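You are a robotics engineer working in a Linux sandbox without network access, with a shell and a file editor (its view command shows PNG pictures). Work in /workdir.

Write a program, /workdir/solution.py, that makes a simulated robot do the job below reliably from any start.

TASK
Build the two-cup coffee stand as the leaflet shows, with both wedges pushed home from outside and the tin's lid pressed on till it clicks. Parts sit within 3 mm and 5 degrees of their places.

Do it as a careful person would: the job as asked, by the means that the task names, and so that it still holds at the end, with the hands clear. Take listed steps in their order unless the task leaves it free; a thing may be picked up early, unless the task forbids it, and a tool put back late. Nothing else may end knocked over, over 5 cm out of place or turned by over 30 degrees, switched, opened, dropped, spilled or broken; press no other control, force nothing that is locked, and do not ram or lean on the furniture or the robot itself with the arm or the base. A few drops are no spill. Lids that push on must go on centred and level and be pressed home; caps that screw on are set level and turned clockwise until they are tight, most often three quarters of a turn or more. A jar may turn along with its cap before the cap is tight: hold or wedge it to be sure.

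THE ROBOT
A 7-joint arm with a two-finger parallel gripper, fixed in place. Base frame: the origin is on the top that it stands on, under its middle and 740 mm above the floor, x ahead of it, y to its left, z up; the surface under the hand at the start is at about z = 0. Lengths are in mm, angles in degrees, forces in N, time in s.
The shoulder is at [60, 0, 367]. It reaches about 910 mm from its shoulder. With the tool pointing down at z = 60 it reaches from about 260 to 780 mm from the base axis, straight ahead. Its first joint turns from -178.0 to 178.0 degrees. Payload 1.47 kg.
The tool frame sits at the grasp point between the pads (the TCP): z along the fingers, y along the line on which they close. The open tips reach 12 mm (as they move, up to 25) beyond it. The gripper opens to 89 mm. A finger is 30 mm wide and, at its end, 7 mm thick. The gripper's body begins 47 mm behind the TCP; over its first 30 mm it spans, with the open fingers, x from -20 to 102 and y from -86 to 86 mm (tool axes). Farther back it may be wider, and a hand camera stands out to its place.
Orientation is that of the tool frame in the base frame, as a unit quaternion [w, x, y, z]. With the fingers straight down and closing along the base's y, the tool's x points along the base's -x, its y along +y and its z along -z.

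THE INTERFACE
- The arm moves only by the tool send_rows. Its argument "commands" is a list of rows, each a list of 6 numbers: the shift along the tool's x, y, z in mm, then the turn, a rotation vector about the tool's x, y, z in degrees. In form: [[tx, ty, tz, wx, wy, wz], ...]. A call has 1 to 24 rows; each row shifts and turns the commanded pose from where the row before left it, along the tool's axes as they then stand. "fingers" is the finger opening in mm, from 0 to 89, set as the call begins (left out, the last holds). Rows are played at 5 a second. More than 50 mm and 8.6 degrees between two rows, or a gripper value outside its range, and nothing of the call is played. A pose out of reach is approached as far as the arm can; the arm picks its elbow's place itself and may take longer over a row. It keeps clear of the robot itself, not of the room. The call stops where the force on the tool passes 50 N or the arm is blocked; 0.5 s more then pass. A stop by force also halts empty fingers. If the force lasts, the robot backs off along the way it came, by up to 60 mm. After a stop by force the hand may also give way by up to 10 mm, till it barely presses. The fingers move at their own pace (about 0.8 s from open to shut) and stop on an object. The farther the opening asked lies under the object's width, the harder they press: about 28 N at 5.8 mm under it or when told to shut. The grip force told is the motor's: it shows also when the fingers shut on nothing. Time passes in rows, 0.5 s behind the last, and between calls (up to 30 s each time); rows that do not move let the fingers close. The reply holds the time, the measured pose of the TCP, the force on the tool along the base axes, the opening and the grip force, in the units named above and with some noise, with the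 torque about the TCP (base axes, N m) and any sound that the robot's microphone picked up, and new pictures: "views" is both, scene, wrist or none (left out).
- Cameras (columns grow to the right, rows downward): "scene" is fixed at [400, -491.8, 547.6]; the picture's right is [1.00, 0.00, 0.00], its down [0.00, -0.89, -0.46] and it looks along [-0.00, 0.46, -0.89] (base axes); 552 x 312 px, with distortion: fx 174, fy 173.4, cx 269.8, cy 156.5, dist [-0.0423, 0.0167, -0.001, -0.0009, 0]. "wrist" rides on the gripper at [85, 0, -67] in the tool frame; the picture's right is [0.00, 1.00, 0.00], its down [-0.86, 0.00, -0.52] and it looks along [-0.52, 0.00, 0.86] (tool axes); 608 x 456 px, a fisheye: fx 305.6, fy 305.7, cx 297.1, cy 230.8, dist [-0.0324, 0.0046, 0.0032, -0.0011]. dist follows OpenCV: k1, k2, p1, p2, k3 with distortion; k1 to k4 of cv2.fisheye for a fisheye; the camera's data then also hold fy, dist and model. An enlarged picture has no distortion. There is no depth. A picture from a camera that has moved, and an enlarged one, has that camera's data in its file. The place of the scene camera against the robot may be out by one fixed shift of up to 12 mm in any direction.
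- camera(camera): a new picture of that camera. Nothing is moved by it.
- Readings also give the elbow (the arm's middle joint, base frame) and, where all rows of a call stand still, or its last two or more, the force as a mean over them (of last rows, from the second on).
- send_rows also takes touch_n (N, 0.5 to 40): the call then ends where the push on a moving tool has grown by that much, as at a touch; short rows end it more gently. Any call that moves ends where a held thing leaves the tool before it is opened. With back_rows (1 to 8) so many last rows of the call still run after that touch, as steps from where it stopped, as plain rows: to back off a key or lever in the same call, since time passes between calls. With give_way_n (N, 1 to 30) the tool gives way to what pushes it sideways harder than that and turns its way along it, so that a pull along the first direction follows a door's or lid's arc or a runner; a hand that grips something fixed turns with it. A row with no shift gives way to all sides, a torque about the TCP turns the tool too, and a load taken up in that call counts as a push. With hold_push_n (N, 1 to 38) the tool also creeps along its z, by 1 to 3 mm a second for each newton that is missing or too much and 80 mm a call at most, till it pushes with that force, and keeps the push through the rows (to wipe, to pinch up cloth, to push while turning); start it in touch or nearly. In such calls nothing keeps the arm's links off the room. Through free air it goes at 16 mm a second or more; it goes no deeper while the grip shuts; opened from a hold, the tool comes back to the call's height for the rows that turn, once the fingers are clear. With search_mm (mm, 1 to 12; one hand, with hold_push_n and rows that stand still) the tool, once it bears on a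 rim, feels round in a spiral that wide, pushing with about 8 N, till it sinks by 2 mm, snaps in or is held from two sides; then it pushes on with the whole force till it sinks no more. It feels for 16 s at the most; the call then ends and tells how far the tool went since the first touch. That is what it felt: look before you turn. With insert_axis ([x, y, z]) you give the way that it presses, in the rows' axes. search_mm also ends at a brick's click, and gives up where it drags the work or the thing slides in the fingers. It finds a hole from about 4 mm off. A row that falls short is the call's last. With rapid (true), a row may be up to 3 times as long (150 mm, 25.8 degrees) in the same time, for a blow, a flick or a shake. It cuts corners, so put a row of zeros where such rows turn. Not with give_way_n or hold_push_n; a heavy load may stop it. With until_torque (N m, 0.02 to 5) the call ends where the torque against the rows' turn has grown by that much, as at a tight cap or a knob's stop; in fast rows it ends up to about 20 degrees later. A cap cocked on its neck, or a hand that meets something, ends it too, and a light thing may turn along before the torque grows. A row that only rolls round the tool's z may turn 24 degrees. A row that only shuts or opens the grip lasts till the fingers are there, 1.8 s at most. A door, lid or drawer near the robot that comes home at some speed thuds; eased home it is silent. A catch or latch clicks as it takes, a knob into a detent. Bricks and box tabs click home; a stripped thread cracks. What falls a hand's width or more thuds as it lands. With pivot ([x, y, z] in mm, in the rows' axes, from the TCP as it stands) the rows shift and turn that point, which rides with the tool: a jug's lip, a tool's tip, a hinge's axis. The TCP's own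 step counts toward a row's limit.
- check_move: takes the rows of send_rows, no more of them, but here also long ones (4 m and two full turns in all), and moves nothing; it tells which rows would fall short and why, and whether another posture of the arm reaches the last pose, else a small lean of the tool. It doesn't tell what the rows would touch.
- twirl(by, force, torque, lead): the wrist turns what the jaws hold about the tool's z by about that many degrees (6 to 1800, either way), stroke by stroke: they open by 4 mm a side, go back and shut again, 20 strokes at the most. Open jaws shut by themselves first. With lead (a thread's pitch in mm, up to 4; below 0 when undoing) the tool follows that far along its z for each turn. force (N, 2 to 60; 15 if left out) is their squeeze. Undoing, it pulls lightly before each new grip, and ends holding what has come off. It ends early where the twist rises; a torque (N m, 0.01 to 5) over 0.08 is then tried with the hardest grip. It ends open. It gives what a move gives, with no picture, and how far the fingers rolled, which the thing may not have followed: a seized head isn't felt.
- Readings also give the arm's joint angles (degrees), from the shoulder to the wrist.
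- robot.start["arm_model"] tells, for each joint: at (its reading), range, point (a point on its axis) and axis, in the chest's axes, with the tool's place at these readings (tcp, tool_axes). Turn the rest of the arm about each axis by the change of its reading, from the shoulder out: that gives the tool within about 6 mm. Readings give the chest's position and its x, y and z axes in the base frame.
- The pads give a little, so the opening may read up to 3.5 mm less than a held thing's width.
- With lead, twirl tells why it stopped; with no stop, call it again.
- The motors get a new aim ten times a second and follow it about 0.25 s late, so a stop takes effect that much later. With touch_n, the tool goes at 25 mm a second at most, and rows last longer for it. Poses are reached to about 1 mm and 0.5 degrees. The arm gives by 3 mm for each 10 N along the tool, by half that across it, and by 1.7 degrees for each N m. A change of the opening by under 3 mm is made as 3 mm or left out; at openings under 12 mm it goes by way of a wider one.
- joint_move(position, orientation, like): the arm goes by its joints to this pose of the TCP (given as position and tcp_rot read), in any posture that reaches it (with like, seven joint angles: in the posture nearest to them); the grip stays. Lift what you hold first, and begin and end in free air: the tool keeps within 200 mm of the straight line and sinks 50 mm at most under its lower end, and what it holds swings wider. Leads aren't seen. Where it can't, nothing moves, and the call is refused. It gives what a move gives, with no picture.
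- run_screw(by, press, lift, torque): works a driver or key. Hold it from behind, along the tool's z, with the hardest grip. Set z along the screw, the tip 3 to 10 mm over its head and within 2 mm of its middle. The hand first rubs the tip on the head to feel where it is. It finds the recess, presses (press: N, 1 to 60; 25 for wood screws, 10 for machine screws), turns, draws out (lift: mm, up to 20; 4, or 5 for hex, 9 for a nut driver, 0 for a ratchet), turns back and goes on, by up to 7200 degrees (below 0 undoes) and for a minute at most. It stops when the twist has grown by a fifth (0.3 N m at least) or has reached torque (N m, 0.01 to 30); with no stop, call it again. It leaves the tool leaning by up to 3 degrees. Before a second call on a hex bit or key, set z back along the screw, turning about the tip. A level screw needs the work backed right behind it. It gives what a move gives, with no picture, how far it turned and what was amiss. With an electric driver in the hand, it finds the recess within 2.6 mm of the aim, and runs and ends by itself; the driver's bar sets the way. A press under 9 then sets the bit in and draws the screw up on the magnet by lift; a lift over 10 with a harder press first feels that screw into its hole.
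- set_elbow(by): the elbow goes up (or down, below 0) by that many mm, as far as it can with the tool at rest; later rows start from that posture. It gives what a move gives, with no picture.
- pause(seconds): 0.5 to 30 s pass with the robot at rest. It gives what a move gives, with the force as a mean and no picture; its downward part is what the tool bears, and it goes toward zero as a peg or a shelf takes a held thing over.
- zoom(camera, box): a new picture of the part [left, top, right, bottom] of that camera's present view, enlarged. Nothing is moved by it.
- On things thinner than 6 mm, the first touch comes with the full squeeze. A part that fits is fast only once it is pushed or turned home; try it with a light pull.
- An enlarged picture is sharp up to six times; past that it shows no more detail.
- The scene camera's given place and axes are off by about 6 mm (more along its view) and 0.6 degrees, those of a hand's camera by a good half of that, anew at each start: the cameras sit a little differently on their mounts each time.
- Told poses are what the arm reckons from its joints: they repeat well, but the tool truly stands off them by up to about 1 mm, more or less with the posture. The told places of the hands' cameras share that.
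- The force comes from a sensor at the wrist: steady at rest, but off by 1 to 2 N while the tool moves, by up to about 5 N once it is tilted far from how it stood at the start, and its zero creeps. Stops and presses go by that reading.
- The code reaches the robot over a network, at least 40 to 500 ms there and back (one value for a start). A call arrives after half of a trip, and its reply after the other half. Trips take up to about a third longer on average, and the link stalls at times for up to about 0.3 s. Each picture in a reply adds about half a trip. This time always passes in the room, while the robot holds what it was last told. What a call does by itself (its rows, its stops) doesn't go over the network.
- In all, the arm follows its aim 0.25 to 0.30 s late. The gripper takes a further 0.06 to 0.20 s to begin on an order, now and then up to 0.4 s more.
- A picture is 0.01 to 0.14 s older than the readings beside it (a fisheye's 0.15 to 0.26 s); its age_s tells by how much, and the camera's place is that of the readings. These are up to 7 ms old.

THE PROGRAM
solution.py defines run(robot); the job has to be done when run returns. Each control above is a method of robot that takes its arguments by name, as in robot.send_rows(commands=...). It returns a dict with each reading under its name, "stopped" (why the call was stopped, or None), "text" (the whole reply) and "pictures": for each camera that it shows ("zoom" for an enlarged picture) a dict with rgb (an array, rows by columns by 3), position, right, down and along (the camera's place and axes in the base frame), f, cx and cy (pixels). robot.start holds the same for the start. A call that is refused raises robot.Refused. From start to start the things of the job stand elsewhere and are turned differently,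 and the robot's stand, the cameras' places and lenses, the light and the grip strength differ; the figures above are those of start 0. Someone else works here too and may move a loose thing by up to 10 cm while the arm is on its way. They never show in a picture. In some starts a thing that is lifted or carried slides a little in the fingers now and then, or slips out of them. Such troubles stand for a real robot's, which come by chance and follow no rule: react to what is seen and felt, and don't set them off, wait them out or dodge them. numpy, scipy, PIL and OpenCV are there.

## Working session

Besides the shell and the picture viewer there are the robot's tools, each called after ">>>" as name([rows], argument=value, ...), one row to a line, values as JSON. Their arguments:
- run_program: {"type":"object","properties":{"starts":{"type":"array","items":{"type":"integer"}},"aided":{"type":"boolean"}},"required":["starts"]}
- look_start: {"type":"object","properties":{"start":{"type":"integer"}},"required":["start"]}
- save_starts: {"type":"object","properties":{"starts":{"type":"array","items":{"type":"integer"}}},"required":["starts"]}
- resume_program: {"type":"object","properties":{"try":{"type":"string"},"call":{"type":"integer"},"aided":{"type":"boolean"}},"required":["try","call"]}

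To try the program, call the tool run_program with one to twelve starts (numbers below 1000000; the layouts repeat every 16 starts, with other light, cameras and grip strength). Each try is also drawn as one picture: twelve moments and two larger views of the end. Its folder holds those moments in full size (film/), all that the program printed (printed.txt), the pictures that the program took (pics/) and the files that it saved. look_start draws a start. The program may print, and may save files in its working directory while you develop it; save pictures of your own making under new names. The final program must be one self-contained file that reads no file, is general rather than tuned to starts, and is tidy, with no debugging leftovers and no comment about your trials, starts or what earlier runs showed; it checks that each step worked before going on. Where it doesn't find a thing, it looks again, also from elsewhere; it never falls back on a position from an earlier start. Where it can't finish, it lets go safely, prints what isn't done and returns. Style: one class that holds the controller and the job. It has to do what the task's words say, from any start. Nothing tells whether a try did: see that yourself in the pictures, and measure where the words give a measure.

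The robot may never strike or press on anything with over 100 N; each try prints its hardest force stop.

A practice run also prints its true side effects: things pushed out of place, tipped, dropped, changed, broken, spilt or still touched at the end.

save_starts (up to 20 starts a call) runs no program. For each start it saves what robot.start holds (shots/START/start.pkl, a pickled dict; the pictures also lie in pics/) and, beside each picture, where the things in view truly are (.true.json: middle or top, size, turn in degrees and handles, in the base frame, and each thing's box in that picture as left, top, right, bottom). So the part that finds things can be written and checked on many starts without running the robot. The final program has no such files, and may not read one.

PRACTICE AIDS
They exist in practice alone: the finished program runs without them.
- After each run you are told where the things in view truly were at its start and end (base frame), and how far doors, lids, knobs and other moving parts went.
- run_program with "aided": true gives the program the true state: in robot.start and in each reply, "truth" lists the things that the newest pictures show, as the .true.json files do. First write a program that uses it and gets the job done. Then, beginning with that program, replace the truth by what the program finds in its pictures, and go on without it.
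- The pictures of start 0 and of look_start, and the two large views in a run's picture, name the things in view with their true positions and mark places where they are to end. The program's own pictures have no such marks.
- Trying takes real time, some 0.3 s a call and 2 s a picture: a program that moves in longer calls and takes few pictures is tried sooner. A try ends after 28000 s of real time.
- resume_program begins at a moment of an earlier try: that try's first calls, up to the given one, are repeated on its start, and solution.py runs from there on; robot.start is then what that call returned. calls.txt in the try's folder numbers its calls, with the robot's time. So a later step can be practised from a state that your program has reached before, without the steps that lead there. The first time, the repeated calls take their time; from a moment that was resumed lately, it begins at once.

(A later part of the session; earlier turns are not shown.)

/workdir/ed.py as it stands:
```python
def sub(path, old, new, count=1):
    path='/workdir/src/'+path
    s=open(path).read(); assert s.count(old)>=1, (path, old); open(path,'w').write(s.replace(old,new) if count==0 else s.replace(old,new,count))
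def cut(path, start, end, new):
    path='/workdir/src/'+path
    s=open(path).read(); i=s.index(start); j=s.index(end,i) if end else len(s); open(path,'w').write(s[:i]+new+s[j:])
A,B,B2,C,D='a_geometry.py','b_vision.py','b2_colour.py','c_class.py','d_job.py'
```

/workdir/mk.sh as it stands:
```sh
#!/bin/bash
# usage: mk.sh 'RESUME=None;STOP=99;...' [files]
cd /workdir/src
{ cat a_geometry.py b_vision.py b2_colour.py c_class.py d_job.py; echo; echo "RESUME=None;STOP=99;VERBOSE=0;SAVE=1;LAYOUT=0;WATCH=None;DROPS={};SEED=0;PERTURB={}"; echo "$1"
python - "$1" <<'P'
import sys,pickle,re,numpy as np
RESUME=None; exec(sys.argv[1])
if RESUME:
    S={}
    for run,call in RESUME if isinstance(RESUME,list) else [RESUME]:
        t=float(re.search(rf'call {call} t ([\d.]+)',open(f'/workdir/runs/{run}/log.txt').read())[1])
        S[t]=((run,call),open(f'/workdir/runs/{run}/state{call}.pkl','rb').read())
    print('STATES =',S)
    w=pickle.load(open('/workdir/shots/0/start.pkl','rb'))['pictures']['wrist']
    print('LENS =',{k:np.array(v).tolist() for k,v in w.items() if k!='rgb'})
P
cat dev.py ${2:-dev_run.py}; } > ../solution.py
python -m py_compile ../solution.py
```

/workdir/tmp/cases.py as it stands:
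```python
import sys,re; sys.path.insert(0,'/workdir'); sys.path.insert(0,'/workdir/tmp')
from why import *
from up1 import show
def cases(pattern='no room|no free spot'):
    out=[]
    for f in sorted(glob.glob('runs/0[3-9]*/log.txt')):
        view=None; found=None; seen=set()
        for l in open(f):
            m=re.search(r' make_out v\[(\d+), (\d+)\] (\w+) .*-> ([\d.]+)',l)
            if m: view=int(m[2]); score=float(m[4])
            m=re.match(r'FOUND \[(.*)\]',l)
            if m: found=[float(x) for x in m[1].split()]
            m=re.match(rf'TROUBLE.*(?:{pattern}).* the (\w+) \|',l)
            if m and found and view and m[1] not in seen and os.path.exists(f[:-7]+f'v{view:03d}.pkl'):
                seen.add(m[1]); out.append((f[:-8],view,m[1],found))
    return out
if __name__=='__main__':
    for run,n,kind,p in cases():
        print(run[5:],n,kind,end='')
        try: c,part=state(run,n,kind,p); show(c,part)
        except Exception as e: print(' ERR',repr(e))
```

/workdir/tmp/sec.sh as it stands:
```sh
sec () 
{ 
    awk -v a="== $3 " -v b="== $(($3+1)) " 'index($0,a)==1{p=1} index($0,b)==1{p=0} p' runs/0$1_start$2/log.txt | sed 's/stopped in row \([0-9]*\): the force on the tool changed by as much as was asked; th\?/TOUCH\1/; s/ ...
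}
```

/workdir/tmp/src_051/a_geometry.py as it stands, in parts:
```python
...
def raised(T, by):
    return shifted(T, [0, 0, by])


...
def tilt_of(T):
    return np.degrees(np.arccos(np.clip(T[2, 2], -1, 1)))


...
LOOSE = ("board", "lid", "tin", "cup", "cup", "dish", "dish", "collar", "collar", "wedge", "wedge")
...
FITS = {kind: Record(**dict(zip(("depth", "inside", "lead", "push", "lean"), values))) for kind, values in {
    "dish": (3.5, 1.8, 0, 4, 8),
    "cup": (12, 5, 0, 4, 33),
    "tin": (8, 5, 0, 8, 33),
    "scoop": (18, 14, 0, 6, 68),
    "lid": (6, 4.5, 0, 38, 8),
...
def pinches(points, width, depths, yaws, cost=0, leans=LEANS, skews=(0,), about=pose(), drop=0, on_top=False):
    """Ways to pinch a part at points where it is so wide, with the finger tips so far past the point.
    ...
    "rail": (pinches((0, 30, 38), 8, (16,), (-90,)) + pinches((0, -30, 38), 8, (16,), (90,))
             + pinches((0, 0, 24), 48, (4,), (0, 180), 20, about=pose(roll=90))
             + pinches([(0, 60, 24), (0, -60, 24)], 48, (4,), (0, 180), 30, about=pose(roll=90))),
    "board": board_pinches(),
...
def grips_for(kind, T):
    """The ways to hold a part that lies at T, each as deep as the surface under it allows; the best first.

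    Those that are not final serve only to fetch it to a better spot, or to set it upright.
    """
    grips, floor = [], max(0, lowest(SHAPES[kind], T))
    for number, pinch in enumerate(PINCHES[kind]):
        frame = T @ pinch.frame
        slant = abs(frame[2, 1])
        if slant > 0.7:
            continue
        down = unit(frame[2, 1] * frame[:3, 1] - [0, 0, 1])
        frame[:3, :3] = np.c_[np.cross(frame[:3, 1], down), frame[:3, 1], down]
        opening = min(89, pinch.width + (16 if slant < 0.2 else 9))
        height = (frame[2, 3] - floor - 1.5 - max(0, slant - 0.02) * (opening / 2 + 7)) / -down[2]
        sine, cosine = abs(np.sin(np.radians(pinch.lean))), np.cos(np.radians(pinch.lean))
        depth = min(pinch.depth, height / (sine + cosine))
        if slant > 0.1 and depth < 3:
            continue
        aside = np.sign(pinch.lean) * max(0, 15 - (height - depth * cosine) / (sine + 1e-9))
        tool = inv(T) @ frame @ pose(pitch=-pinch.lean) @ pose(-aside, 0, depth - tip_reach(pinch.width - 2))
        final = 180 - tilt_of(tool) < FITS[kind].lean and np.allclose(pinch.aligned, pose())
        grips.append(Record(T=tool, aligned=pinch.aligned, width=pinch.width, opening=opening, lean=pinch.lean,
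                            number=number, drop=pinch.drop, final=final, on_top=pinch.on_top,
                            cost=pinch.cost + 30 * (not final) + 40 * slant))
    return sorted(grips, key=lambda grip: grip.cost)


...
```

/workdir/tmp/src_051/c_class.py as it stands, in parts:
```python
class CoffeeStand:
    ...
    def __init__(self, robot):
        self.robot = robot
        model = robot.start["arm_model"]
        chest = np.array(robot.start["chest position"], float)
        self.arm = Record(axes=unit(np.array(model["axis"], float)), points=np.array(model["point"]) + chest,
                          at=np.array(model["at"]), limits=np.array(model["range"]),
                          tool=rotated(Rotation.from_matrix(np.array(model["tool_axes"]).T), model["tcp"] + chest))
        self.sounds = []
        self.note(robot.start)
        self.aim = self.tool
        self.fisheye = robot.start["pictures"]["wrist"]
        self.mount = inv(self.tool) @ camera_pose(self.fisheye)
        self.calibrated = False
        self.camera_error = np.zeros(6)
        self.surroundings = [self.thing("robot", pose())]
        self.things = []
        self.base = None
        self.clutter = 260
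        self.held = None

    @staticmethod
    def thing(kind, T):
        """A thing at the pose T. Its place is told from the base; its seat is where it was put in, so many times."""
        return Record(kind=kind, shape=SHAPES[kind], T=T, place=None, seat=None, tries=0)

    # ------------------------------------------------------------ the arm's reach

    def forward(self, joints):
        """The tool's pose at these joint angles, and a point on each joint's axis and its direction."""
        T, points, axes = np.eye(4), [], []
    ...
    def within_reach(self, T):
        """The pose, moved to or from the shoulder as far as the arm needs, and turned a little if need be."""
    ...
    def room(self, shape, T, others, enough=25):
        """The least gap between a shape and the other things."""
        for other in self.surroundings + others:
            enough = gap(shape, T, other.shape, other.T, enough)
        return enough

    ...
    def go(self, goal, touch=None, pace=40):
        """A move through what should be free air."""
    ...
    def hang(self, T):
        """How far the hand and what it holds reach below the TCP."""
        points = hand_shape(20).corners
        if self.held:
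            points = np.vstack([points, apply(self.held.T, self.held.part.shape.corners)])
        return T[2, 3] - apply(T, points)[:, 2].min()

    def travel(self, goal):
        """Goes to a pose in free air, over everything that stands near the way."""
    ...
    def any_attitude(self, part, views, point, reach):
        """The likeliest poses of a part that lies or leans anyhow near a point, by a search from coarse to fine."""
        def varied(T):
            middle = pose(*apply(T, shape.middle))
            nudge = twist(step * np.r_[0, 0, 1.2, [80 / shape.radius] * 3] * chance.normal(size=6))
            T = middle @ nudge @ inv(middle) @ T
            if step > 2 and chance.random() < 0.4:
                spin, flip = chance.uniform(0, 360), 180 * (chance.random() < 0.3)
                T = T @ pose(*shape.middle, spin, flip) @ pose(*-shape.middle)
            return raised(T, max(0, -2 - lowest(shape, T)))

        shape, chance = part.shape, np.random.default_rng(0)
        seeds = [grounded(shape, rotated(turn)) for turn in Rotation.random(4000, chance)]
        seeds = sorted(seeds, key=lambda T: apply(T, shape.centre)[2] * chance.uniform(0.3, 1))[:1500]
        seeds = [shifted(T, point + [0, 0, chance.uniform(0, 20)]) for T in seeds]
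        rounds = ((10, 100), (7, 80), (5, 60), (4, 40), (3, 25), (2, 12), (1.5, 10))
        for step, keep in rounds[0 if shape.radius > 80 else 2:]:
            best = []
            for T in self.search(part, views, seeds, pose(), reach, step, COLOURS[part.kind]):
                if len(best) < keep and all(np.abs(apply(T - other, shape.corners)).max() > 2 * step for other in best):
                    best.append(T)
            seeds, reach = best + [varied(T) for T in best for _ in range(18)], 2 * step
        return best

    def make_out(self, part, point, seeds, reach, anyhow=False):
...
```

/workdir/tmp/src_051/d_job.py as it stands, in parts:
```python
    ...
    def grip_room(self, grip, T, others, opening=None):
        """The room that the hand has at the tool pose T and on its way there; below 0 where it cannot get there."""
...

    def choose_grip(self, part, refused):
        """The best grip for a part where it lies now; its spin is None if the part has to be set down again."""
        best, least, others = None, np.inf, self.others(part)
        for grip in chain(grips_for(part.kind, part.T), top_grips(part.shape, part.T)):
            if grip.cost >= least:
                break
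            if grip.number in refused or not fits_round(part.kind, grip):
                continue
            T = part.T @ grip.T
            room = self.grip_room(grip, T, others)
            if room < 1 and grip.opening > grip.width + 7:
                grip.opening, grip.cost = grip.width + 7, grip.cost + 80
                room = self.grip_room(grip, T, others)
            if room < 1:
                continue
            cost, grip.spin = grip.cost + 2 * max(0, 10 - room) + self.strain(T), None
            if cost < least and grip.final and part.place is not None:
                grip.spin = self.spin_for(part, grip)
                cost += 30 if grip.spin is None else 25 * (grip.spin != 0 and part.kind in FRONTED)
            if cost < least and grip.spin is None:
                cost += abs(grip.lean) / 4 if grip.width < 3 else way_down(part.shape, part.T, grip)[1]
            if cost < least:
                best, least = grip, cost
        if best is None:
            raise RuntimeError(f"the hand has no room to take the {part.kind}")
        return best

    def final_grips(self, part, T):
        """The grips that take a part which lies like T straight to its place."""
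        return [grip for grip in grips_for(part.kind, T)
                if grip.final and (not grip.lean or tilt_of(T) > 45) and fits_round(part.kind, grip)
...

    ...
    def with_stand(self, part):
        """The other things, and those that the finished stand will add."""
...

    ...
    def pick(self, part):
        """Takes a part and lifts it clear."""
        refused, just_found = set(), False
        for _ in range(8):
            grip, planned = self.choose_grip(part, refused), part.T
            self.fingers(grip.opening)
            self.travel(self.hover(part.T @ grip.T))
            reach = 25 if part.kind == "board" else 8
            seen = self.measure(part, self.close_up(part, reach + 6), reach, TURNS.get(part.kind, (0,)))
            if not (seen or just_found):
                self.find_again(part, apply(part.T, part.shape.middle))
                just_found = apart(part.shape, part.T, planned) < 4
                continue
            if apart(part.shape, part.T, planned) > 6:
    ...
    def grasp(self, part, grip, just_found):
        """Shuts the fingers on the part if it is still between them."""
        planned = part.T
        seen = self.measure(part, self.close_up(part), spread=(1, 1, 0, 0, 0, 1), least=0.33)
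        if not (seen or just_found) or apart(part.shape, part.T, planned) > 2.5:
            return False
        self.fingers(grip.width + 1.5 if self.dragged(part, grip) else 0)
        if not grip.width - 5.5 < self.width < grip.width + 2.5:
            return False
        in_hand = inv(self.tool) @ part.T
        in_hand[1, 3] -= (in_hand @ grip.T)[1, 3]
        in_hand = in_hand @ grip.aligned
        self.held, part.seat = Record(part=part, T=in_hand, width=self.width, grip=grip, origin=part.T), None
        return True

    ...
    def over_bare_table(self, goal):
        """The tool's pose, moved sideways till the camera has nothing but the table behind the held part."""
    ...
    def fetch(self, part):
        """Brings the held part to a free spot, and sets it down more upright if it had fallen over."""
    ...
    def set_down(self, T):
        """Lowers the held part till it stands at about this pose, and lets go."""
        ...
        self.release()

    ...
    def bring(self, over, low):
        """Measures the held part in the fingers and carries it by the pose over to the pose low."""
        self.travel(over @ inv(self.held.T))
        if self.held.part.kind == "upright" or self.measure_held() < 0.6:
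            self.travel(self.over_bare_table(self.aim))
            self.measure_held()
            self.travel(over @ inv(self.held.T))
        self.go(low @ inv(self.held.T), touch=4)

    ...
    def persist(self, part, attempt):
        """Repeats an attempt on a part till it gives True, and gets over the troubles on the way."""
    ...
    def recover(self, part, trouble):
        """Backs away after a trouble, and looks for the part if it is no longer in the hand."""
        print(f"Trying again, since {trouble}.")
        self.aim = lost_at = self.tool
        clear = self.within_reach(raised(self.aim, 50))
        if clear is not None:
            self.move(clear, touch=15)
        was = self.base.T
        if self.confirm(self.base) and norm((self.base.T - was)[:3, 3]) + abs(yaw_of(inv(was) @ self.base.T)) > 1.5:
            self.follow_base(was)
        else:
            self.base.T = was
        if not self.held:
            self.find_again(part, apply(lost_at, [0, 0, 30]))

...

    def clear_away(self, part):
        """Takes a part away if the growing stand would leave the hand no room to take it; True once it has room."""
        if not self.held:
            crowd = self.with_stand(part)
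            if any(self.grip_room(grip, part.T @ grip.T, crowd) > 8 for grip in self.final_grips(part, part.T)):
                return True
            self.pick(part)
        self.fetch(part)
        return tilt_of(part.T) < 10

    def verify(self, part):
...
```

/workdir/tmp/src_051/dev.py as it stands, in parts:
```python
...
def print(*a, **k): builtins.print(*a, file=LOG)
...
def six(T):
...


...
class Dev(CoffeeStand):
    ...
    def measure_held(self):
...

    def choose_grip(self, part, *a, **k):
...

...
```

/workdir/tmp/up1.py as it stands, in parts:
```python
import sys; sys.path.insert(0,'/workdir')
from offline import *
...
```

```bash
cd /workdir && cat > tmp/e1.py <<'E'
import sys; sys.path.insert(0,'/workdir')
from ed import *
sub(D,'''    def choose_grip(self, part, refused):
        """The best grip for a part where it lies now; its spin is None if the part has to be set down again."""
        best, least, others = None, np.inf, self.others(part)
''','''    def choose_grip(self, part, others, refused=()):
        """The best grip, if any, for a part among others; its spin is None if the part has to be set down again."""
        best, least = None, np.inf
''')
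sub(D,'''        if best is None:
            raise RuntimeError(f"the hand has no room to take the {part.kind}")
        return best
''','''        return best
''')
sub(D,'''            grip, planned = self.choose_grip(part, refused), part.T
''','''            grip, planned = self.choose_grip(part, self.others(part), refused), part.T
            if grip is None:
                self.make_room(part)
                continue
''')
sub(D,'''    @staticmethod
    def dragged(part, grip):''','''    def make_room(self, part):
        """Sets aside the nearest of the loose parts that leave the hand no room to take a part."""
        others = sorted(self.others(part), key=lambda other: norm((other.T - part.T)[:3, 3]))
        loose = [other for other in others if other.kind in LOOSE[1:] and other.place is None][:3]
        if self.choose_grip(part, [other for other in others if not any(other is one for one in loose)]):
            for other in loose:
                if self.choose_grip(other, self.others(other)):
                    self.persist(other, self.set_aside)
                    return
        raise RuntimeError(f"the hand has no room to take the {part.kind}")

    @staticmethod
    def dragged(part, grip):''')
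sub(D,'''    def clear_away(self, part):
        """Takes a part away if the growing stand would leave the hand no room to take it; True once it has room."""
        if not self.held:
            crowd = self.with_stand(part)
            if any(self.grip_room(grip, part.T @ grip.T, crowd) > 8 for grip in self.final_grips(part, part.T)):
                return True
            self.pick(part)
        self.fetch(part)
        return tilt_of(part.T) < 10
''','''    def set_aside(self, part):
        """Takes a part to a free spot; True once it stands there."""
        if not self.held:
            self.pick(part)
        self.fetch(part)
        return tilt_of(part.T) < 10

    def clear_away(self, part):
        """Sets a part aside if the growing stand would leave the hand no room to take it; True once it has room."""
        crowd, grips = self.with_stand(part), [] if self.held else self.final_grips(part, part.T)
        return any(self.grip_room(grip, part.T @ grip.T, crowd) > 8 for grip in grips) or self.set_aside(part)
''')
sub(D,'''        self.held, part.seat = Record(part=part, T=in_hand, width=self.width, grip=grip, origin=part.T), None
''','''        self.held = Record(part=part, T=in_hand, width=0 if grip.on_top else self.width, grip=grip, origin=part.T)
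        part.seat = None
''')
sub(D,'''        self.aim = lost_at = self.tool
''','''        self.aim = lost_at = self.tool
        if self.held and self.dragged(part, self.held.grip):
            self.held = None
''')
sub(D,'''        if self.held.part.kind == "upright" or self.measure_held() < 0.6:
            self.travel(self.over_bare_table(self.aim))
            self.measure_held()
''','''        kind = self.held.part.kind
        if kind == "upright" or self.measure_held() < 0.6:
            self.travel(self.over_bare_table(self.aim))
            if self.measure_held() < 0.25 and kind != "board":
                self.held.grip.spin = None
                raise RuntimeError(f"the {kind} has turned in the fingers")
''')
sub(A,'''        if slant > 0.1 and depth < 3:''','''        if slant > 0.1 and depth < min(3, pinch.depth):''')
sub(A,'''pinches((0, 0, 24), 48, (4,), (0, 180), 20''','''pinches((0, 0, 24), 48, (4, 0), (0, 180), 20''')
sub(A,'''pinches([(0, 60, 24), (0, -60, 24)], 48, (4,), (0, 180), 30''','''pinches([(0, 60, 24), (0, -60, 24)], 48, (4, 0), (0, 180), 30''')
E
python tmp/e1.py; cat src/dev.py | grep -n "choose_grip" ; grep -n "choose_grip" *.py tmp/up1.py tmp/cover2.py src/dev*.py | grep -v "^solution"; cat tmp/up1.py | head -40; cat src/dev_run.py
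```

```text
83:    def choose_grip(self, part, *a, **k):
84:        g = super().choose_grip(part, *a, **k)
offline.py:25:            t=time.time(); g=c.choose_grip(part,set()); room=c.grip_room(g,part.T@g.T,c.others(part))
tmp/up1.py:14:    out=[]; t=time.time(); g0=c.choose_grip
tmp/up1.py:17:    c.choose_grip=cg; was=six(part.T).round()
tmp/up1.py:18:    take(c,part,out); del c.choose_grip
tmp/cover2.py:21:            part.T=T; out=[]; t=time.time(); g0=c.choose_grip
tmp/cover2.py:24:            c.choose_grip=cg
tmp/cover2.py:25:            take(c,part,out); del c.choose_grip
src/dev.py:83:    def choose_grip(self, part, *a, **k):
src/dev.py:84:        g = super().choose_grip(part, *a, **k)
import sys; sys.path.insert(0,'/workdir')
from offline import *
def staged(kind,last=False):
    step=[i for i,(k,_) in enumerate(STEPS) if k==kind][-last]
    c=layout(0)
    for k,place in STEPS[:step]:
        parts=[t for t in c.things if t.kind==k and t.place is None]
        if not parts: c.things.append(c.thing(k,pose())); parts=[c.things[-1]]
        part=min(parts,key=lambda t:norm((t.T-c.base.T@place)[:2,3])); part.place=place; part.T=c.base.T@place
    for w,p in zip([t for t in c.things if t.kind=='wedge' and t.place is None],((100,-520),(280,-560))): w.T=pose(*p)
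    part=min([t for t in c.things if t.kind==kind and t.place is None],key=lambda t:t.T[1,3]); part.place=STEPS[step][1]
    return c,part
def show(c,part):
    out=[]; t=time.time(); g0=c.choose_grip
    def cg(*a):
        g=g0(*a); out.append(f'spin{g.spin} sl{abs((part.T@g.T)[2,1]):.1f} w{g.width} rel{180-tilt_of(g.T):.0f}'); return g
    c.choose_grip=cg; was=six(part.T).round()
    take(c,part,out); del c.choose_grip
    print('   ',was,' '.join(out)[:420],f'{time.time()-t:.0f}s',flush=True)
if __name__=='__main__':
    c,part=staged('upright')
    for p in ([409.81,-93.55,24,-2.92,56.56,-11.45],[399.52,-96.09,26.93,-2.03,71.48,1.28],[407.33,-99.61,24.13,-6.68,61.49,-8.3],[486.21,-123.13,18.45,-5.64,29.31,-89.28],[413.52,-94.62,21.16,-1.89,53.01,0.34]):
        part.T=pose(*p); show(c,part)

    def lift(self, part):
        super().lift(part)
        if part.kind in PERTURB: self.held.T = self.held.T @ pose(*PERTURB.pop(part.kind))
        if part.kind in DROPS and (self.held.grip.spin is not None):
            share, height = DROPS.pop(part.kind)
            seat = self.base.T @ part.place
            if share:
                goal = self.aim.copy(); goal[:2, 3] += share * (seat - part.T)[:2, 3]
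                top = max([120] + [highest(t.shape, t.T) for t in self.others(part) if norm(apply(t.T, t.shape.middle)[:2] - goal[:2, 3]) < t.shape.radius + 110])
                goal[2, 3] = top + height + self.hang(goal)
                self.travel(self.within_reach(goal))
            else:
                self.go(raised(self.aim, height - 30))
            print("TEST DROP", part.kind, round(share, 2), six(part.T))
            self.note(self.robot.send_rows(commands=[[0.0] * 6] * 2, fingers=float(min(89, self.width + 12))))
            self.note(self.robot.send_rows(commands=[[0.0] * 6] * 6))
            self.fingers(0)

    def build(self):
        global DROPS
        if RESUME:
            vars(self).update(pickle.loads(STATE))
            for t in self.things + self.surroundings: t.shape = SHAPES[t.kind]
        else:
            self.survey(); self.next = 0
            for t in self.things[1:]: print("  thing", t.kind, np.r_[apply(t.T, t.shape.middle), yaw_of(t.T)].round(1))
        if isinstance(DROPS, list):
            rng = np.random.default_rng(int(abs(self.camera_error[0]) * 1e5) + SEED)
            DROPS = {str(rng.choice(k.split("|"))): (rng.uniform(0.1, 0.6) * (rng.random() < 0.6), rng.uniform(5, 40)) for k in DROPS}; print("DROPS", DROPS)
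        todo = [(k, p) for k, p in STEPS[:2]] + [("clear", None)] + STEPS[2:] + [("review", None)]
        while self.next < min(len(todo), STOP):
            kind, place = todo[self.next]
            self.fingers(self.width)
            self.checkpoint(f"{self.next} {kind}")
            if kind == "clear": self.clear_wedges()
            elif kind == "review": self.review("scoop", "lid", "crest", "sock")
            else:
                if kind == "board": self.review("cup")
                try: self.install(kind, place)
                except RuntimeError as e:
                    print("GAVE UP", kind, e); builtins.print("gave up", kind, str(e)[:60])
                    if kind not in ("scoop", "crest", "sock", "lid", "rail", "cup", "wedge", "collar"): self.withdraw(); raise
                    self.withdraw()
                    for t in self.things:
                        if t.place is place: t.kind_failed = True
            self.next += 1
        self.withdraw()
        self.checkpoint("end")


def run(robot):
    global RESUME, STATE
    if RESUME:
        RESUME, STATE = STATES[min(STATES, key=lambda t: abs(t - robot.start["t"]))]
    spy = Spy(robot)
    if RESUME:
        spy.start = dict(robot.start, pictures={"wrist": dict(LENS, rgb=np.zeros((456, 608, 3), np.uint8))})
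    d = Dev(spy)
    try: d.build()
    except Exception as e:
        print(traceback.format_exc()); builtins.print("FAILED at", getattr(d, "next", None), spy.n, repr(e)[:150])
```

```bash
cd /workdir && cat > tmp/e2.py <<'E'
import sys; sys.path.insert(0,'/workdir')
from ed import *
sub(D,'''        self.aim = self.tool
        if self.held:
            origin = self.held.origin
            self.travel(raised(origin, FITS[self.held.part.kind].depth + 20) @ inv(self.held.T))
            self.set_down(origin)
        self.go(self.within_reach(raised(self.aim, max(0, 380 + self.hang(self.aim) - self.aim[2, 3]))), touch=15)
''','''        self.aim = self.tool
        try:
            if self.held:
                origin = self.held.origin
                self.travel(raised(origin, FITS[self.held.part.kind].depth + 20) @ inv(self.held.T))
                self.set_down(origin)
        finally:
            self.go(self.within_reach(raised(self.aim, max(0, 380 + self.hang(self.aim) - self.aim[2, 3]))), touch=15)
''')
E
python tmp/e2.py; cat offline.py; sed -n 75,135p src/dev.py
```

```text
import sys,time,glob,json,pickle,os
src=''.join(open(f'/workdir/src/{f}').read() for f in ('a_geometry.py','b_vision.py','b2_colour.py','c_class.py','d_job.py'))
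open('/workdir/tmp/core.py','w').write(src); sys.path.insert(0,'/workdir/tmp')
from core import *
import tools
np.set_printoptions(precision=2,suppress=True,linewidth=200)
def six(T): return np.r_[T[:3, 3], Rotation.from_matrix(T[:3, :3]).as_euler("ZYX", degrees=True)]
def layout(s):
    c=CoffeeStand(Record(start=tools.load(s))); L=100*(s==5); F={}
    for f in glob.glob(f'/workdir/shots/{s}/pics/*.true.json'):
        for t in json.load(open(f))['things']: F[(t['name'],tuple(t['centre']))]=t
    c.base=c.thing('base',pose(315,-250+L,BASE_TOP)); c.things.append(c.base)
    c.things+=[c.thing("parts rack",pose(375,95+L,12)),c.thing("sock rack",pose(460,-585+L,110))]
    c.surroundings.append(c.thing("leaflet and wall",c.things[1].T)); c.clutter=120; c.calibrated=True
    for t in F.values():
        kind=[k for k in SHAPES if t["name"].split()[-1]==k]
        if not kind or kind[0]=='base': continue
        kind=kind[0]; T=pose(*t["centre"][:2],0,t["yaw"]+(0 if kind=="wedge" else 90))@pose(*(-SHAPES[kind].middle*[1,1,0]))
        T[2,3]={"scoop":5,"upright":22.5,"rail":12,"crest":24.5,"sock":110}.get(kind,0)
        c.things.append(c.thing(kind,T))
    c.map_table(); return c
def take(c,part,out,once=False):
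    for _ in range(5):
        try:
            t=time.time(); g=c.choose_grip(part,set()); room=c.grip_room(g,part.T@g.T,c.others(part))
            if g.spin is None:
                T=(c.drag_spot if c.dragged(part,g) else c.free_spot)(part,g,part.T); z=lowest(part.shape,T)
                if tilt_of(part.T)>10:
                    t0=tilt_of(T)
                    if not c.dragged(part,g): a,_,r=way_down(part.shape,part.T,g); T=T@inv(a)@r
                    out.append(f'<tilt {t0:.0f}>{tilt_of(T):.0f} drop {z:.0f}>')
                part.T=T; out.append(f'{part.kind}[#{g.number} l{g.lean} r{room:.0f}->{part.T[0,3]:.0f},{part.T[1,3]:.0f} {time.time()-t:.0f}s]')
                if once: return True
            else:
                if g.lean or room<8 or (g.number and part.kind not in ROUND): out.append(f'{part.kind}(#{g.number} l{g.lean} r{room:.0f})')
                part.T=c.base.T@part.place; return True
        except RuntimeError as e:
            out.append(f'!!{e} {part.T[:2,3].round()}'); break
    else: out.append('!!loop')
    if not once: part.T=c.base.T@part.place
def simulate(c,upto=99):
    out=[]
    for n,(kind,place) in enumerate(STEPS[:upto]):
        if n==2:
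            for w in [t for t in c.things if t.kind=='wedge']:
                if not any(c.grip_room(g,w.T@g.T,c.with_stand(w))>8 for g in c.final_grips(w,w.T)): take(c,w,out,True)
        parts=[t for t in c.things if t.kind==kind and t.place is None]
        if not parts: c.things.append(c.thing(kind,c.base.T@place)); c.things[-1].place=place; continue
        part=min(parts,key=lambda t:norm((t.T-c.base.T@place)[:2,3])); part.place=place; take(c,part,out)
    return ' '.join(out)
if __name__=='__main__':
    for s in range(16):
        t=time.time(); print(s,simulate(layout(s)),f'{time.time()-t:.0f}s',flush=True)
        return ok

    def measure_held(self):
        r = super().measure_held(); L, part = self.last_fit, self.held.part
        print(f" v{L.view.number} held {part.kind} {L.first:.2f} {r:.2f} at {six(L.T).round(1)} d {untwist(inv(L.pads) @ L.T @ inv(L.expected) @ L.pads).round(1)}{self.true(part, L.T)}")
        self.draw(part, L.view, L.expected, L.T, True, r, grip=self.held.grip)
        return r

    def choose_grip(self, part, *a, **k):
        g = super().choose_grip(part, *a, **k)
        print(f" grip {part.kind} #{g.number} lean {g.lean} yaw {wrap(yaw_of(part.T @ g.T) + 180):.0f} spin {g.spin} room {self.grip_room(g, part.T @ g.T, self.others(part)):.1f}")
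        return g

    def free_spot(self, part, *a):
        t = time.process_time(); T = super().free_spot(part, *a); print(" spot", six(T), round(time.process_time() - t, 1)); return T

    def calibrate(self):
        was = six(self.base.T); ok = super().calibrate(); print(" cal", self.camera_error, six(self.base.T), round(self.last_fit.share, 2), "from", was); return ok

    def press(self, *a, **k):
        if self.held: print("  before press", six(inv(a[1]) @ self.held.part.T))
        r = super().press(*a, **k)
        
        if self.held: print("  after press", six(inv(a[1]) @ self.held.part.T))
        return r

    def checkpoint(self, name):
        state = {a: b for a, b in vars(self).items() if a not in ("robot", "reply", "fisheye", "last_fit")}
        every = self.things + self.surroundings
        for t in every: t.shape = None
        pickle.dump(state, open(f"state{self.robot.n}.pkl", "wb"))
        for t in every: t.shape = SHAPES[t.kind]
        print(f"== {name}: call {self.robot.n} t {self.reply['t']} cpu {time.process_time():.0f}")

    def find_again(self, part, near, stood=True):
        print("FIND AGAIN", part.kind, six(part.T), "near", near); super().find_again(part, near, stood); print("FOUND", six(part.T))

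    def make_out(self, part, point, ways, reach, anyhow=False):
        was, t = part.T, time.process_time()
        score, T = r = super().make_out(part, point, ways, reach, anyhow); L = self.last_fit
        T = was if T is None else T
        print(f" make_out v{[v.number for v in L.views]} {part.kind} at {point.round()} {len(ways)} -> {score:.2f} {six(T).round(1)} {self.true(part, T)} cpu {time.process_time() - t:.0f}")
        for v in L.views: self.draw(part, v, was, T, score > 0.5, score, point=point)
        return r

    def drag_spot(self, part, *a):
        t = time.process_time(); T = super().drag_spot(part, *a); print(" drag spot", six(T), round(time.process_time() - t, 1)); return T

    def report(self, part):
        print("  SEATED", part.kind, untwist(inv(part.seat) @ part.T).round(1), "nominal", untwist(inv(self.base.T @ part.place) @ part.T)[:3], [x for x in self.sounds if x])

    def squeeze_home(self, *a):
        global VERBOSE
        was, VERBOSE = VERBOSE, 1
        try: super().squeeze_home(*a)
        finally: VERBOSE = was

    def recover(self, part, trouble):
        print("TROUBLE", self.robot.n, self.reply["t"], trouble, "|", self.reply["text"][:300].replace("\n", " "))
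        builtins.print("trouble", self.robot.n, str(trouble)[:70])
        super().recover(part, trouble)
```

```bash
cd /workdir && python - <<'E'
import sys; sys.path.insert(0,'/workdir')
from ed import *
sub('dev.py','''        g = super().choose_grip(part, *a, **k)
''','''        g = super().choose_grip(part, *a, **k)
        if g is None: print(" NO GRIP", part.kind, six(part.T)); return g
''')
s=open('offline.py').read()
s=s.replace("g=c.choose_grip(part,set()); room","g=c.choose_grip(part,c.others(part))\n            if g is None: raise RuntimeError('no room')\n            room")
open('offline.py','w').write(s)
for f in ('tmp/up1.py','tmp/cover2.py'):
    s=open(f).read(); s=s.replace("g=g0(*a); out","g=g0(*a)\n"+" "*(8 if 'up1' in f else 16)+"if g is None: return g\n"+" "*(8 if 'up1' in f else 16)+"out"); open(f,'w').write(s)
E
cat tmp/cover2.py; timeout 550 python tmp/cases.py 2>&1 | cut -c1-330 | tail -8
```

```text
from offline import *
kinds=sys.argv[1].split(','); rng=np.random.default_rng(0); N=int(sys.argv[2])
for kind in kinds:
    step=[i for i,(k,_) in enumerate(STEPS) if k==kind][-1]
    c=layout(0)
    for k,place in STEPS[:step]:
        parts=[t for t in c.things if t.kind==k and t.place is None]
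        if not parts: c.things.append(c.thing(k,pose())); parts=[c.things[-1]]
        parts[0].place=place; parts[0].T=c.base.T@place
    for w,p in zip([t for t in c.things if t.kind=='wedge' and t.place is None],((100,-520),(280,-560))): w.T=pose(*p)
    part=[t for t in c.things if t.kind==kind and t.place is None][0]; part.place=STEPS[step][1]
    for r,rest in enumerate(rests(kind)):
        if tilt_of(rest)<3 and kind not in('crest','scoop'): continue
        print(kind,'rest',r,'down',(-rest[2,:3]).round(2),'h',round(apply(rest,part.shape.centre)[2],1))
        if apply(rest,part.shape.centre)[2]>1.6*min(apply(R,part.shape.centre)[2] for R in rests(kind)) and kind not in ROUND: continue
        for n in range(N):
            while True:
                p=rng.uniform([130,-650],[480,-50]) if kind not in('rail','upright','crest','scoop') else rng.uniform([200,-350],[520,150])
                T=pose(*p,0,rng.uniform(0,360))@rest
                if c.room(part.shape,T,c.others(part))>3: break
            part.T=T; out=[]; t=time.time(); g0=c.choose_grip
            def cg(*a):
                g=g0(*a)
                if g is None: return g
                out.append(f'spin{g.spin} sl{abs((part.T@g.T)[2,1]):.1f} w{g.width}'); return g
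            c.choose_grip=cg
            take(c,part,out); del c.choose_grip
            print('   ',p.round(),round(yaw_of(T@inv(rest))),' '.join(out)[:420],f'{time.time()-t:.0f}s',flush=True)
050_start29 146 wedge    [ 116. -134.    8.  162.    3.  -90.] spinNone sl0.1 w16 rel60 <tilt 16>0 drop -0> wedge[#253 l30 r12->190,-458 1s] spin0 sl0.0 w14 rel0 1s
050_start30 78 scoop    [ 351.   68.    5. -159.   83.  -58.] spinNone sl0.0 w2 rel90 <tilt 86>86 drop -0> scoop[#(180, 20) l20 r11->332,66 6s] spin0 sl0.1 w34 rel64 scoop(#893 l-22 r2) 7s
050_start31 119 rail    [290. 125.   4.  75. -90. 102.] spin180 sl0.0 w48 rel90 rail(#52 l0 r2) 1s
050_start31 131 board ERR ValueError('max() iterable argument is empty')
050_start40 52 cup    [ 217. -362.   58.  -60.    0. -179.] spinNone sl0.0 w56 rel158 <tilt 95>90 drop 0> cup[#563 l22 r2->31,-449 2s] spinNone sl0.0 w56 rel90 <tilt 25>0 drop 0> cup[#546 l0 r25->55,-449 1s] spin0 sl0.0 w56 rel0 2s
050_start40 160 crest    [ 420. -169.    9.  179.   59.   -3.] spinNone sl0.0 w2 rel79 !!there is no free spot for the crest [ 420. -169.] 3s
051_start52 46 wedge ERR ValueError('max() iterable argument is empty')
051_start53 151 rail    [ 360.  204.   29. -178.  -75.  176.] spinNone sl0.3 w48 rel90 <tilt 105>105 drop 0> rail[#65 l0 r8->119,-523 6s] spin180 sl0.3 w48 rel90 rail(#106 l12 r25) 7s
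```

```bash
cd /workdir && grep -h "^DROPS" runs/051_start53/log.txt runs/051_start48/log.txt; ls runs/051_start52/state* runs/051_start53/state* runs/051_start48/state* | tr '\n' ' '
```

```text
DROPS {'lid': (0.2559052093999745, 6.743487269995931), 'scoop': (0.10489579275868058, 36.86612582387119), 'dish': (0.0, 13.756165432346423), 'rail': (0.0, 31.26896107986549), 'wedge': (0.0, 31.356948929027894), 'crest': (0.0, 33.22878557683434), 'sock': (0.43551481342418363, 17.399471281314536)}
DROPS {'tin': (0.19846728073456918, 15.091848346246032), 'scoop': (0.23683104941763825, 33.17515863708849), 'board': (0.0, 22.36034288515949), 'rail': (0.0, 19.335578842798057), 'wedge': (0.4271243864731058, 35.91485444811604), 'crest': (0.2055270519999207, 8.450190941811313), 'sock': (0.0, 18.74071284581071)}
runs/051_start48/state106.pkl runs/051_start48/state137.pkl runs/051_start48/state186.pkl runs/051_start48/state220.pkl runs/051_start48/state254.pkl runs/051_start48/state316.pkl runs/051_start48/state471.pkl runs/051_start48/state503.pkl runs/051_start48/state539.pkl runs/051_start48/state589.pkl runs/051_start48/state683.pkl runs/051_start48/state76.pkl runs/051_start48/state781.pkl runs/051_start52/state105.pkl runs/051_start52/state136.pkl runs/051_start52/state75.pkl runs/051_start53/state1084.pkl runs/051_start53/state1248.pkl runs/051_start53/state1294.pkl runs/051_start53/state130.pkl runs/051_start53/state1353.pkl runs/051_start53/state1383.pkl runs/051_start53/state1414.pkl runs/051_start53/state161.pkl runs/051_start53/state1619.pkl runs/051_start53/state1658.pkl runs/051_start53/state1668.pkl runs/051_start53/state210.pkl runs/051_start53/state244.pkl runs/051_start53/state278.pkl runs/051_start53/state309.pkl runs/051_start53/state571.pkl runs/051_start53/state686.pkl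 runs/051_start53/state77.pkl runs/051_start53/state770.pkl runs/051_start53/state805.pkl runs/051_start53/state906.pkl 
```

```bash
cd /workdir && ./mk.sh 'STOP=3;RESUME=("051_start52",136)'
```

```text
(no output)
```

>>> resume_program(try="051_start52", call=135, aided=true)

```text
start 52: the program ran to its end; ended at 355 s after 85 calls; force stops 0; side effects: none; picture: runs/052_start52/film.png
truly, at the start (base frame, mm): drip dish middle [292.0, -509.0, 8.0], turned -89.0 degrees; enamel cup middle [161.0, -476.0, 29.0], turned -110.0 degrees; stand upright middle [440.0, 195.0, 116.0], turned -90.0 degrees; locking wedge middle [131.0, -173.0, 12.0], turned -73.0 degrees; brass collar middle [214.0, -725.0, 11.0], turned -113.0 degrees; flannel coffee sock middle [433.0, -542.0, 72.0], turned -90.0 degrees; drip dish middle [307.0, -600.0, 8.0], turned -97.0 degrees; enamel cup middle [180.0, -594.0, 29.0], turned -81.0 degrees; stand upright middle [440.0, 130.0, 116.0], turned -90.0 degrees; locking wedge middle [183.0, -182.0, 12.0], turned 108.0 degrees; brass collar middle [312.0, -721.0, 11.0], turned -102.0 degrees; flannel coffee sock middle [433.0, -628.0, 72.0], turned -90.0 degrees; name rail middle [375.0, 95.0, 36.0], turned -90.0 degrees; stand top board middle [241.0, 97.0, 7.0], turned -86.0 degrees; painted crest middle [445.0, 55.0, 42.0], turned -90.0 degrees; wooden coffee scoop middle [448.0, -17.0, 62.0], turned -90.0 degrees
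truly, at the end (base frame, mm): drip dish middle [297.0, -170.0, 32.0], turned -92.0 degrees; enamel cup middle [161.0, -476.0, 29.0], turned -110.0 degrees; stand upright middle [440.0, 195.0, 116.0], turned -90.0 degrees; locking wedge middle [281.0, -500.0, 12.0], turned -73.0 degrees; brass collar middle [214.0, -725.0, 11.0], turned -113.0 degrees; flannel coffee sock middle [433.0, -542.0, 72.0], turned -90.0 degrees; drip dish middle [298.0, -261.0, 32.0], turned -96.0 degrees; enamel cup middle [180.0, -594.0, 29.0], turned -81.0 degrees; stand upright middle [440.0, 130.0, 116.0], turned -90.0 degrees; locking wedge middle [120.0, -400.0, 12.0], turned 40.0 degrees; brass collar middle [312.0, -721.0, 11.0], turned -102.0 degrees; flannel coffee sock middle [433.0, -628.0, 72.0], turned -90.0 degrees; name rail middle [375.0, 95.0, 36.0], turned -90.0 degrees; stand top board middle [241.0, 97.0, 7.0], turned -86.0 degrees; painted crest middle [445.0, 55.0, 42.0], turned -90.0 degrees; wooden coffee scoop middle [448.0, -17.0, 62.0], turned -90.0 degrees
```

```bash
cd /workdir; source tmp/sec.sh && sec 52 52 2 60 200 | grep -v REFUSED
```

```text
== 2 clear: call 137 t 211.8 cpu 1
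 grip wedge #78 lean 0 yaw -162 spin None room 6.0
 v40 wedge ok 0.98 at [ 186.2 -191.4 0. 107.7 -0. 0. ] d [-4.3 0. 0. 0. -0. -0.5] TRUE[-0.1 -0.3 0.1] y0 t0/0
 v41 wedge MISS 0.00 at [ 186.2 -191.4 0. 107.7 -0. 0. ] d [-0. -0. -0. 0. -0. 0.] TRUE[-52.1 8.7 0.1] y179 t0/0
FIND AGAIN wedge [ 186.21 -191.38 0. 107.72 -0. 0. ] near [ 183.1 -181.67 11.9 ]
 make_out v[42, 43] wedge at [ 183. -182. 12.] 1 -> 0.00 [ 186.2 -191.4 0. 107.7 -0. 0. ] TRUE[-52.1 8.7 0.1] y179 t0/0 cpu 1
 make_out v[45, 46] wedge at [ 131. -106. 6.] 308 -> 0.89 [ 130.4 -116.1 0.2 99.3 -0.5 0.3] TRUE[ 1.2 -0.8 -0.2] y1 t0/1 cpu 12
FOUND [ 130.36 -116.13 0.22 99.28 -0.52 0.28]
 v47 lid ok 0.89 at [ 151.6 -286.8 0. 2. 0. 0. ] d [-0.3 -0.4 0. 0. 0. -0.1]
 v48 wedge ok 0.91 at [ 128.3 -162. -0. -72.9 0. -0. ] d [-1.2 1.2 -0. -0. 0. 0. ] TRUE[-0.3 -1.2 0.1] y0 t0/0
 NO GRIP wedge [ 130.36 -116.13 0.22 99.28 -0.52 0.28]
 grip wedge #323 lean 38 yaw 99 spin None room -1.0
 grip wedge #500 lean 12 yaw 107 spin None room 9.3
 grip wedge #500 lean 12 yaw 107 spin None room 9.3
 v49 wedge ok 0.93 at [ 128. -164. -0. -72.7 -0. -0. ] d [ 1.8 -0.9 -0. 0. -0. 0.2] TRUE[-0.1 0.7 0.1] y0 t0/0
 v50 wedge ok 0.96 at [ 127.9 -163.8 0. -72.7 0. 0. ] d [-0.1 -0.1 0. 0. 0. -0. ] TRUE[0. 0.6 0.1] y0 t0/0
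 spot [ 276.97 -490.26 0. -72.69 0. 0. ] 0.4
 v51 held wedge 0.94 0.94 at [ 282.4 -507.1 83.1 -72.9 0.2 -0.1] d [ 0.2 -0. -0.2 -0. 0. 0.1] TRUE[0.6 0.9 0. ] y0 t0/0
 #191 t296.9 {'touch_n': 3} p[284.6, -512.4, 29.5] F[0.3, -0.2, 0.6] w9.9/28.3 TOUCH6 
 grip wedge #323 lean 38 yaw 99 spin None room 2.7
 v52 wedge ok 0.94 at [ 130.8 -116.9 0.2 100.3 -0.5 0.3] d [-0.9 -0.3 0. 0. 0. 1. ] TRUE[ 0.9 -0. -0.2] y0 t0/1
 v53 wedge ok 0.99 at [ 131. -116.6 0.2 100.4 -0.5 0.3] d [ 0.3 -0.3 -0. 0. 0. 0.1] TRUE[ 0.7 -0.4 -0.2] y0 t0/1
 spot [ 112.23 -406.6 0. 40.36 0. 0. ] 0.6
 v54 held wedge 1.00 1.00 at [ 72.8 -440.1 67.3 40.6 0.1 -0.2] d [ 0.1 -0.2 0. 0. 0. -0. ] TRUE[ 0.5 -0.5 -0.2] y-1 t1/0
 #215 t334.5 {'touch_n': 3} p[90.9, -424.6, 32.6] F[-0.2, 0.0, 0.3] w13.9/27.6 TOUCH5 
== end: call 221 t 355.1 cpu 25
```

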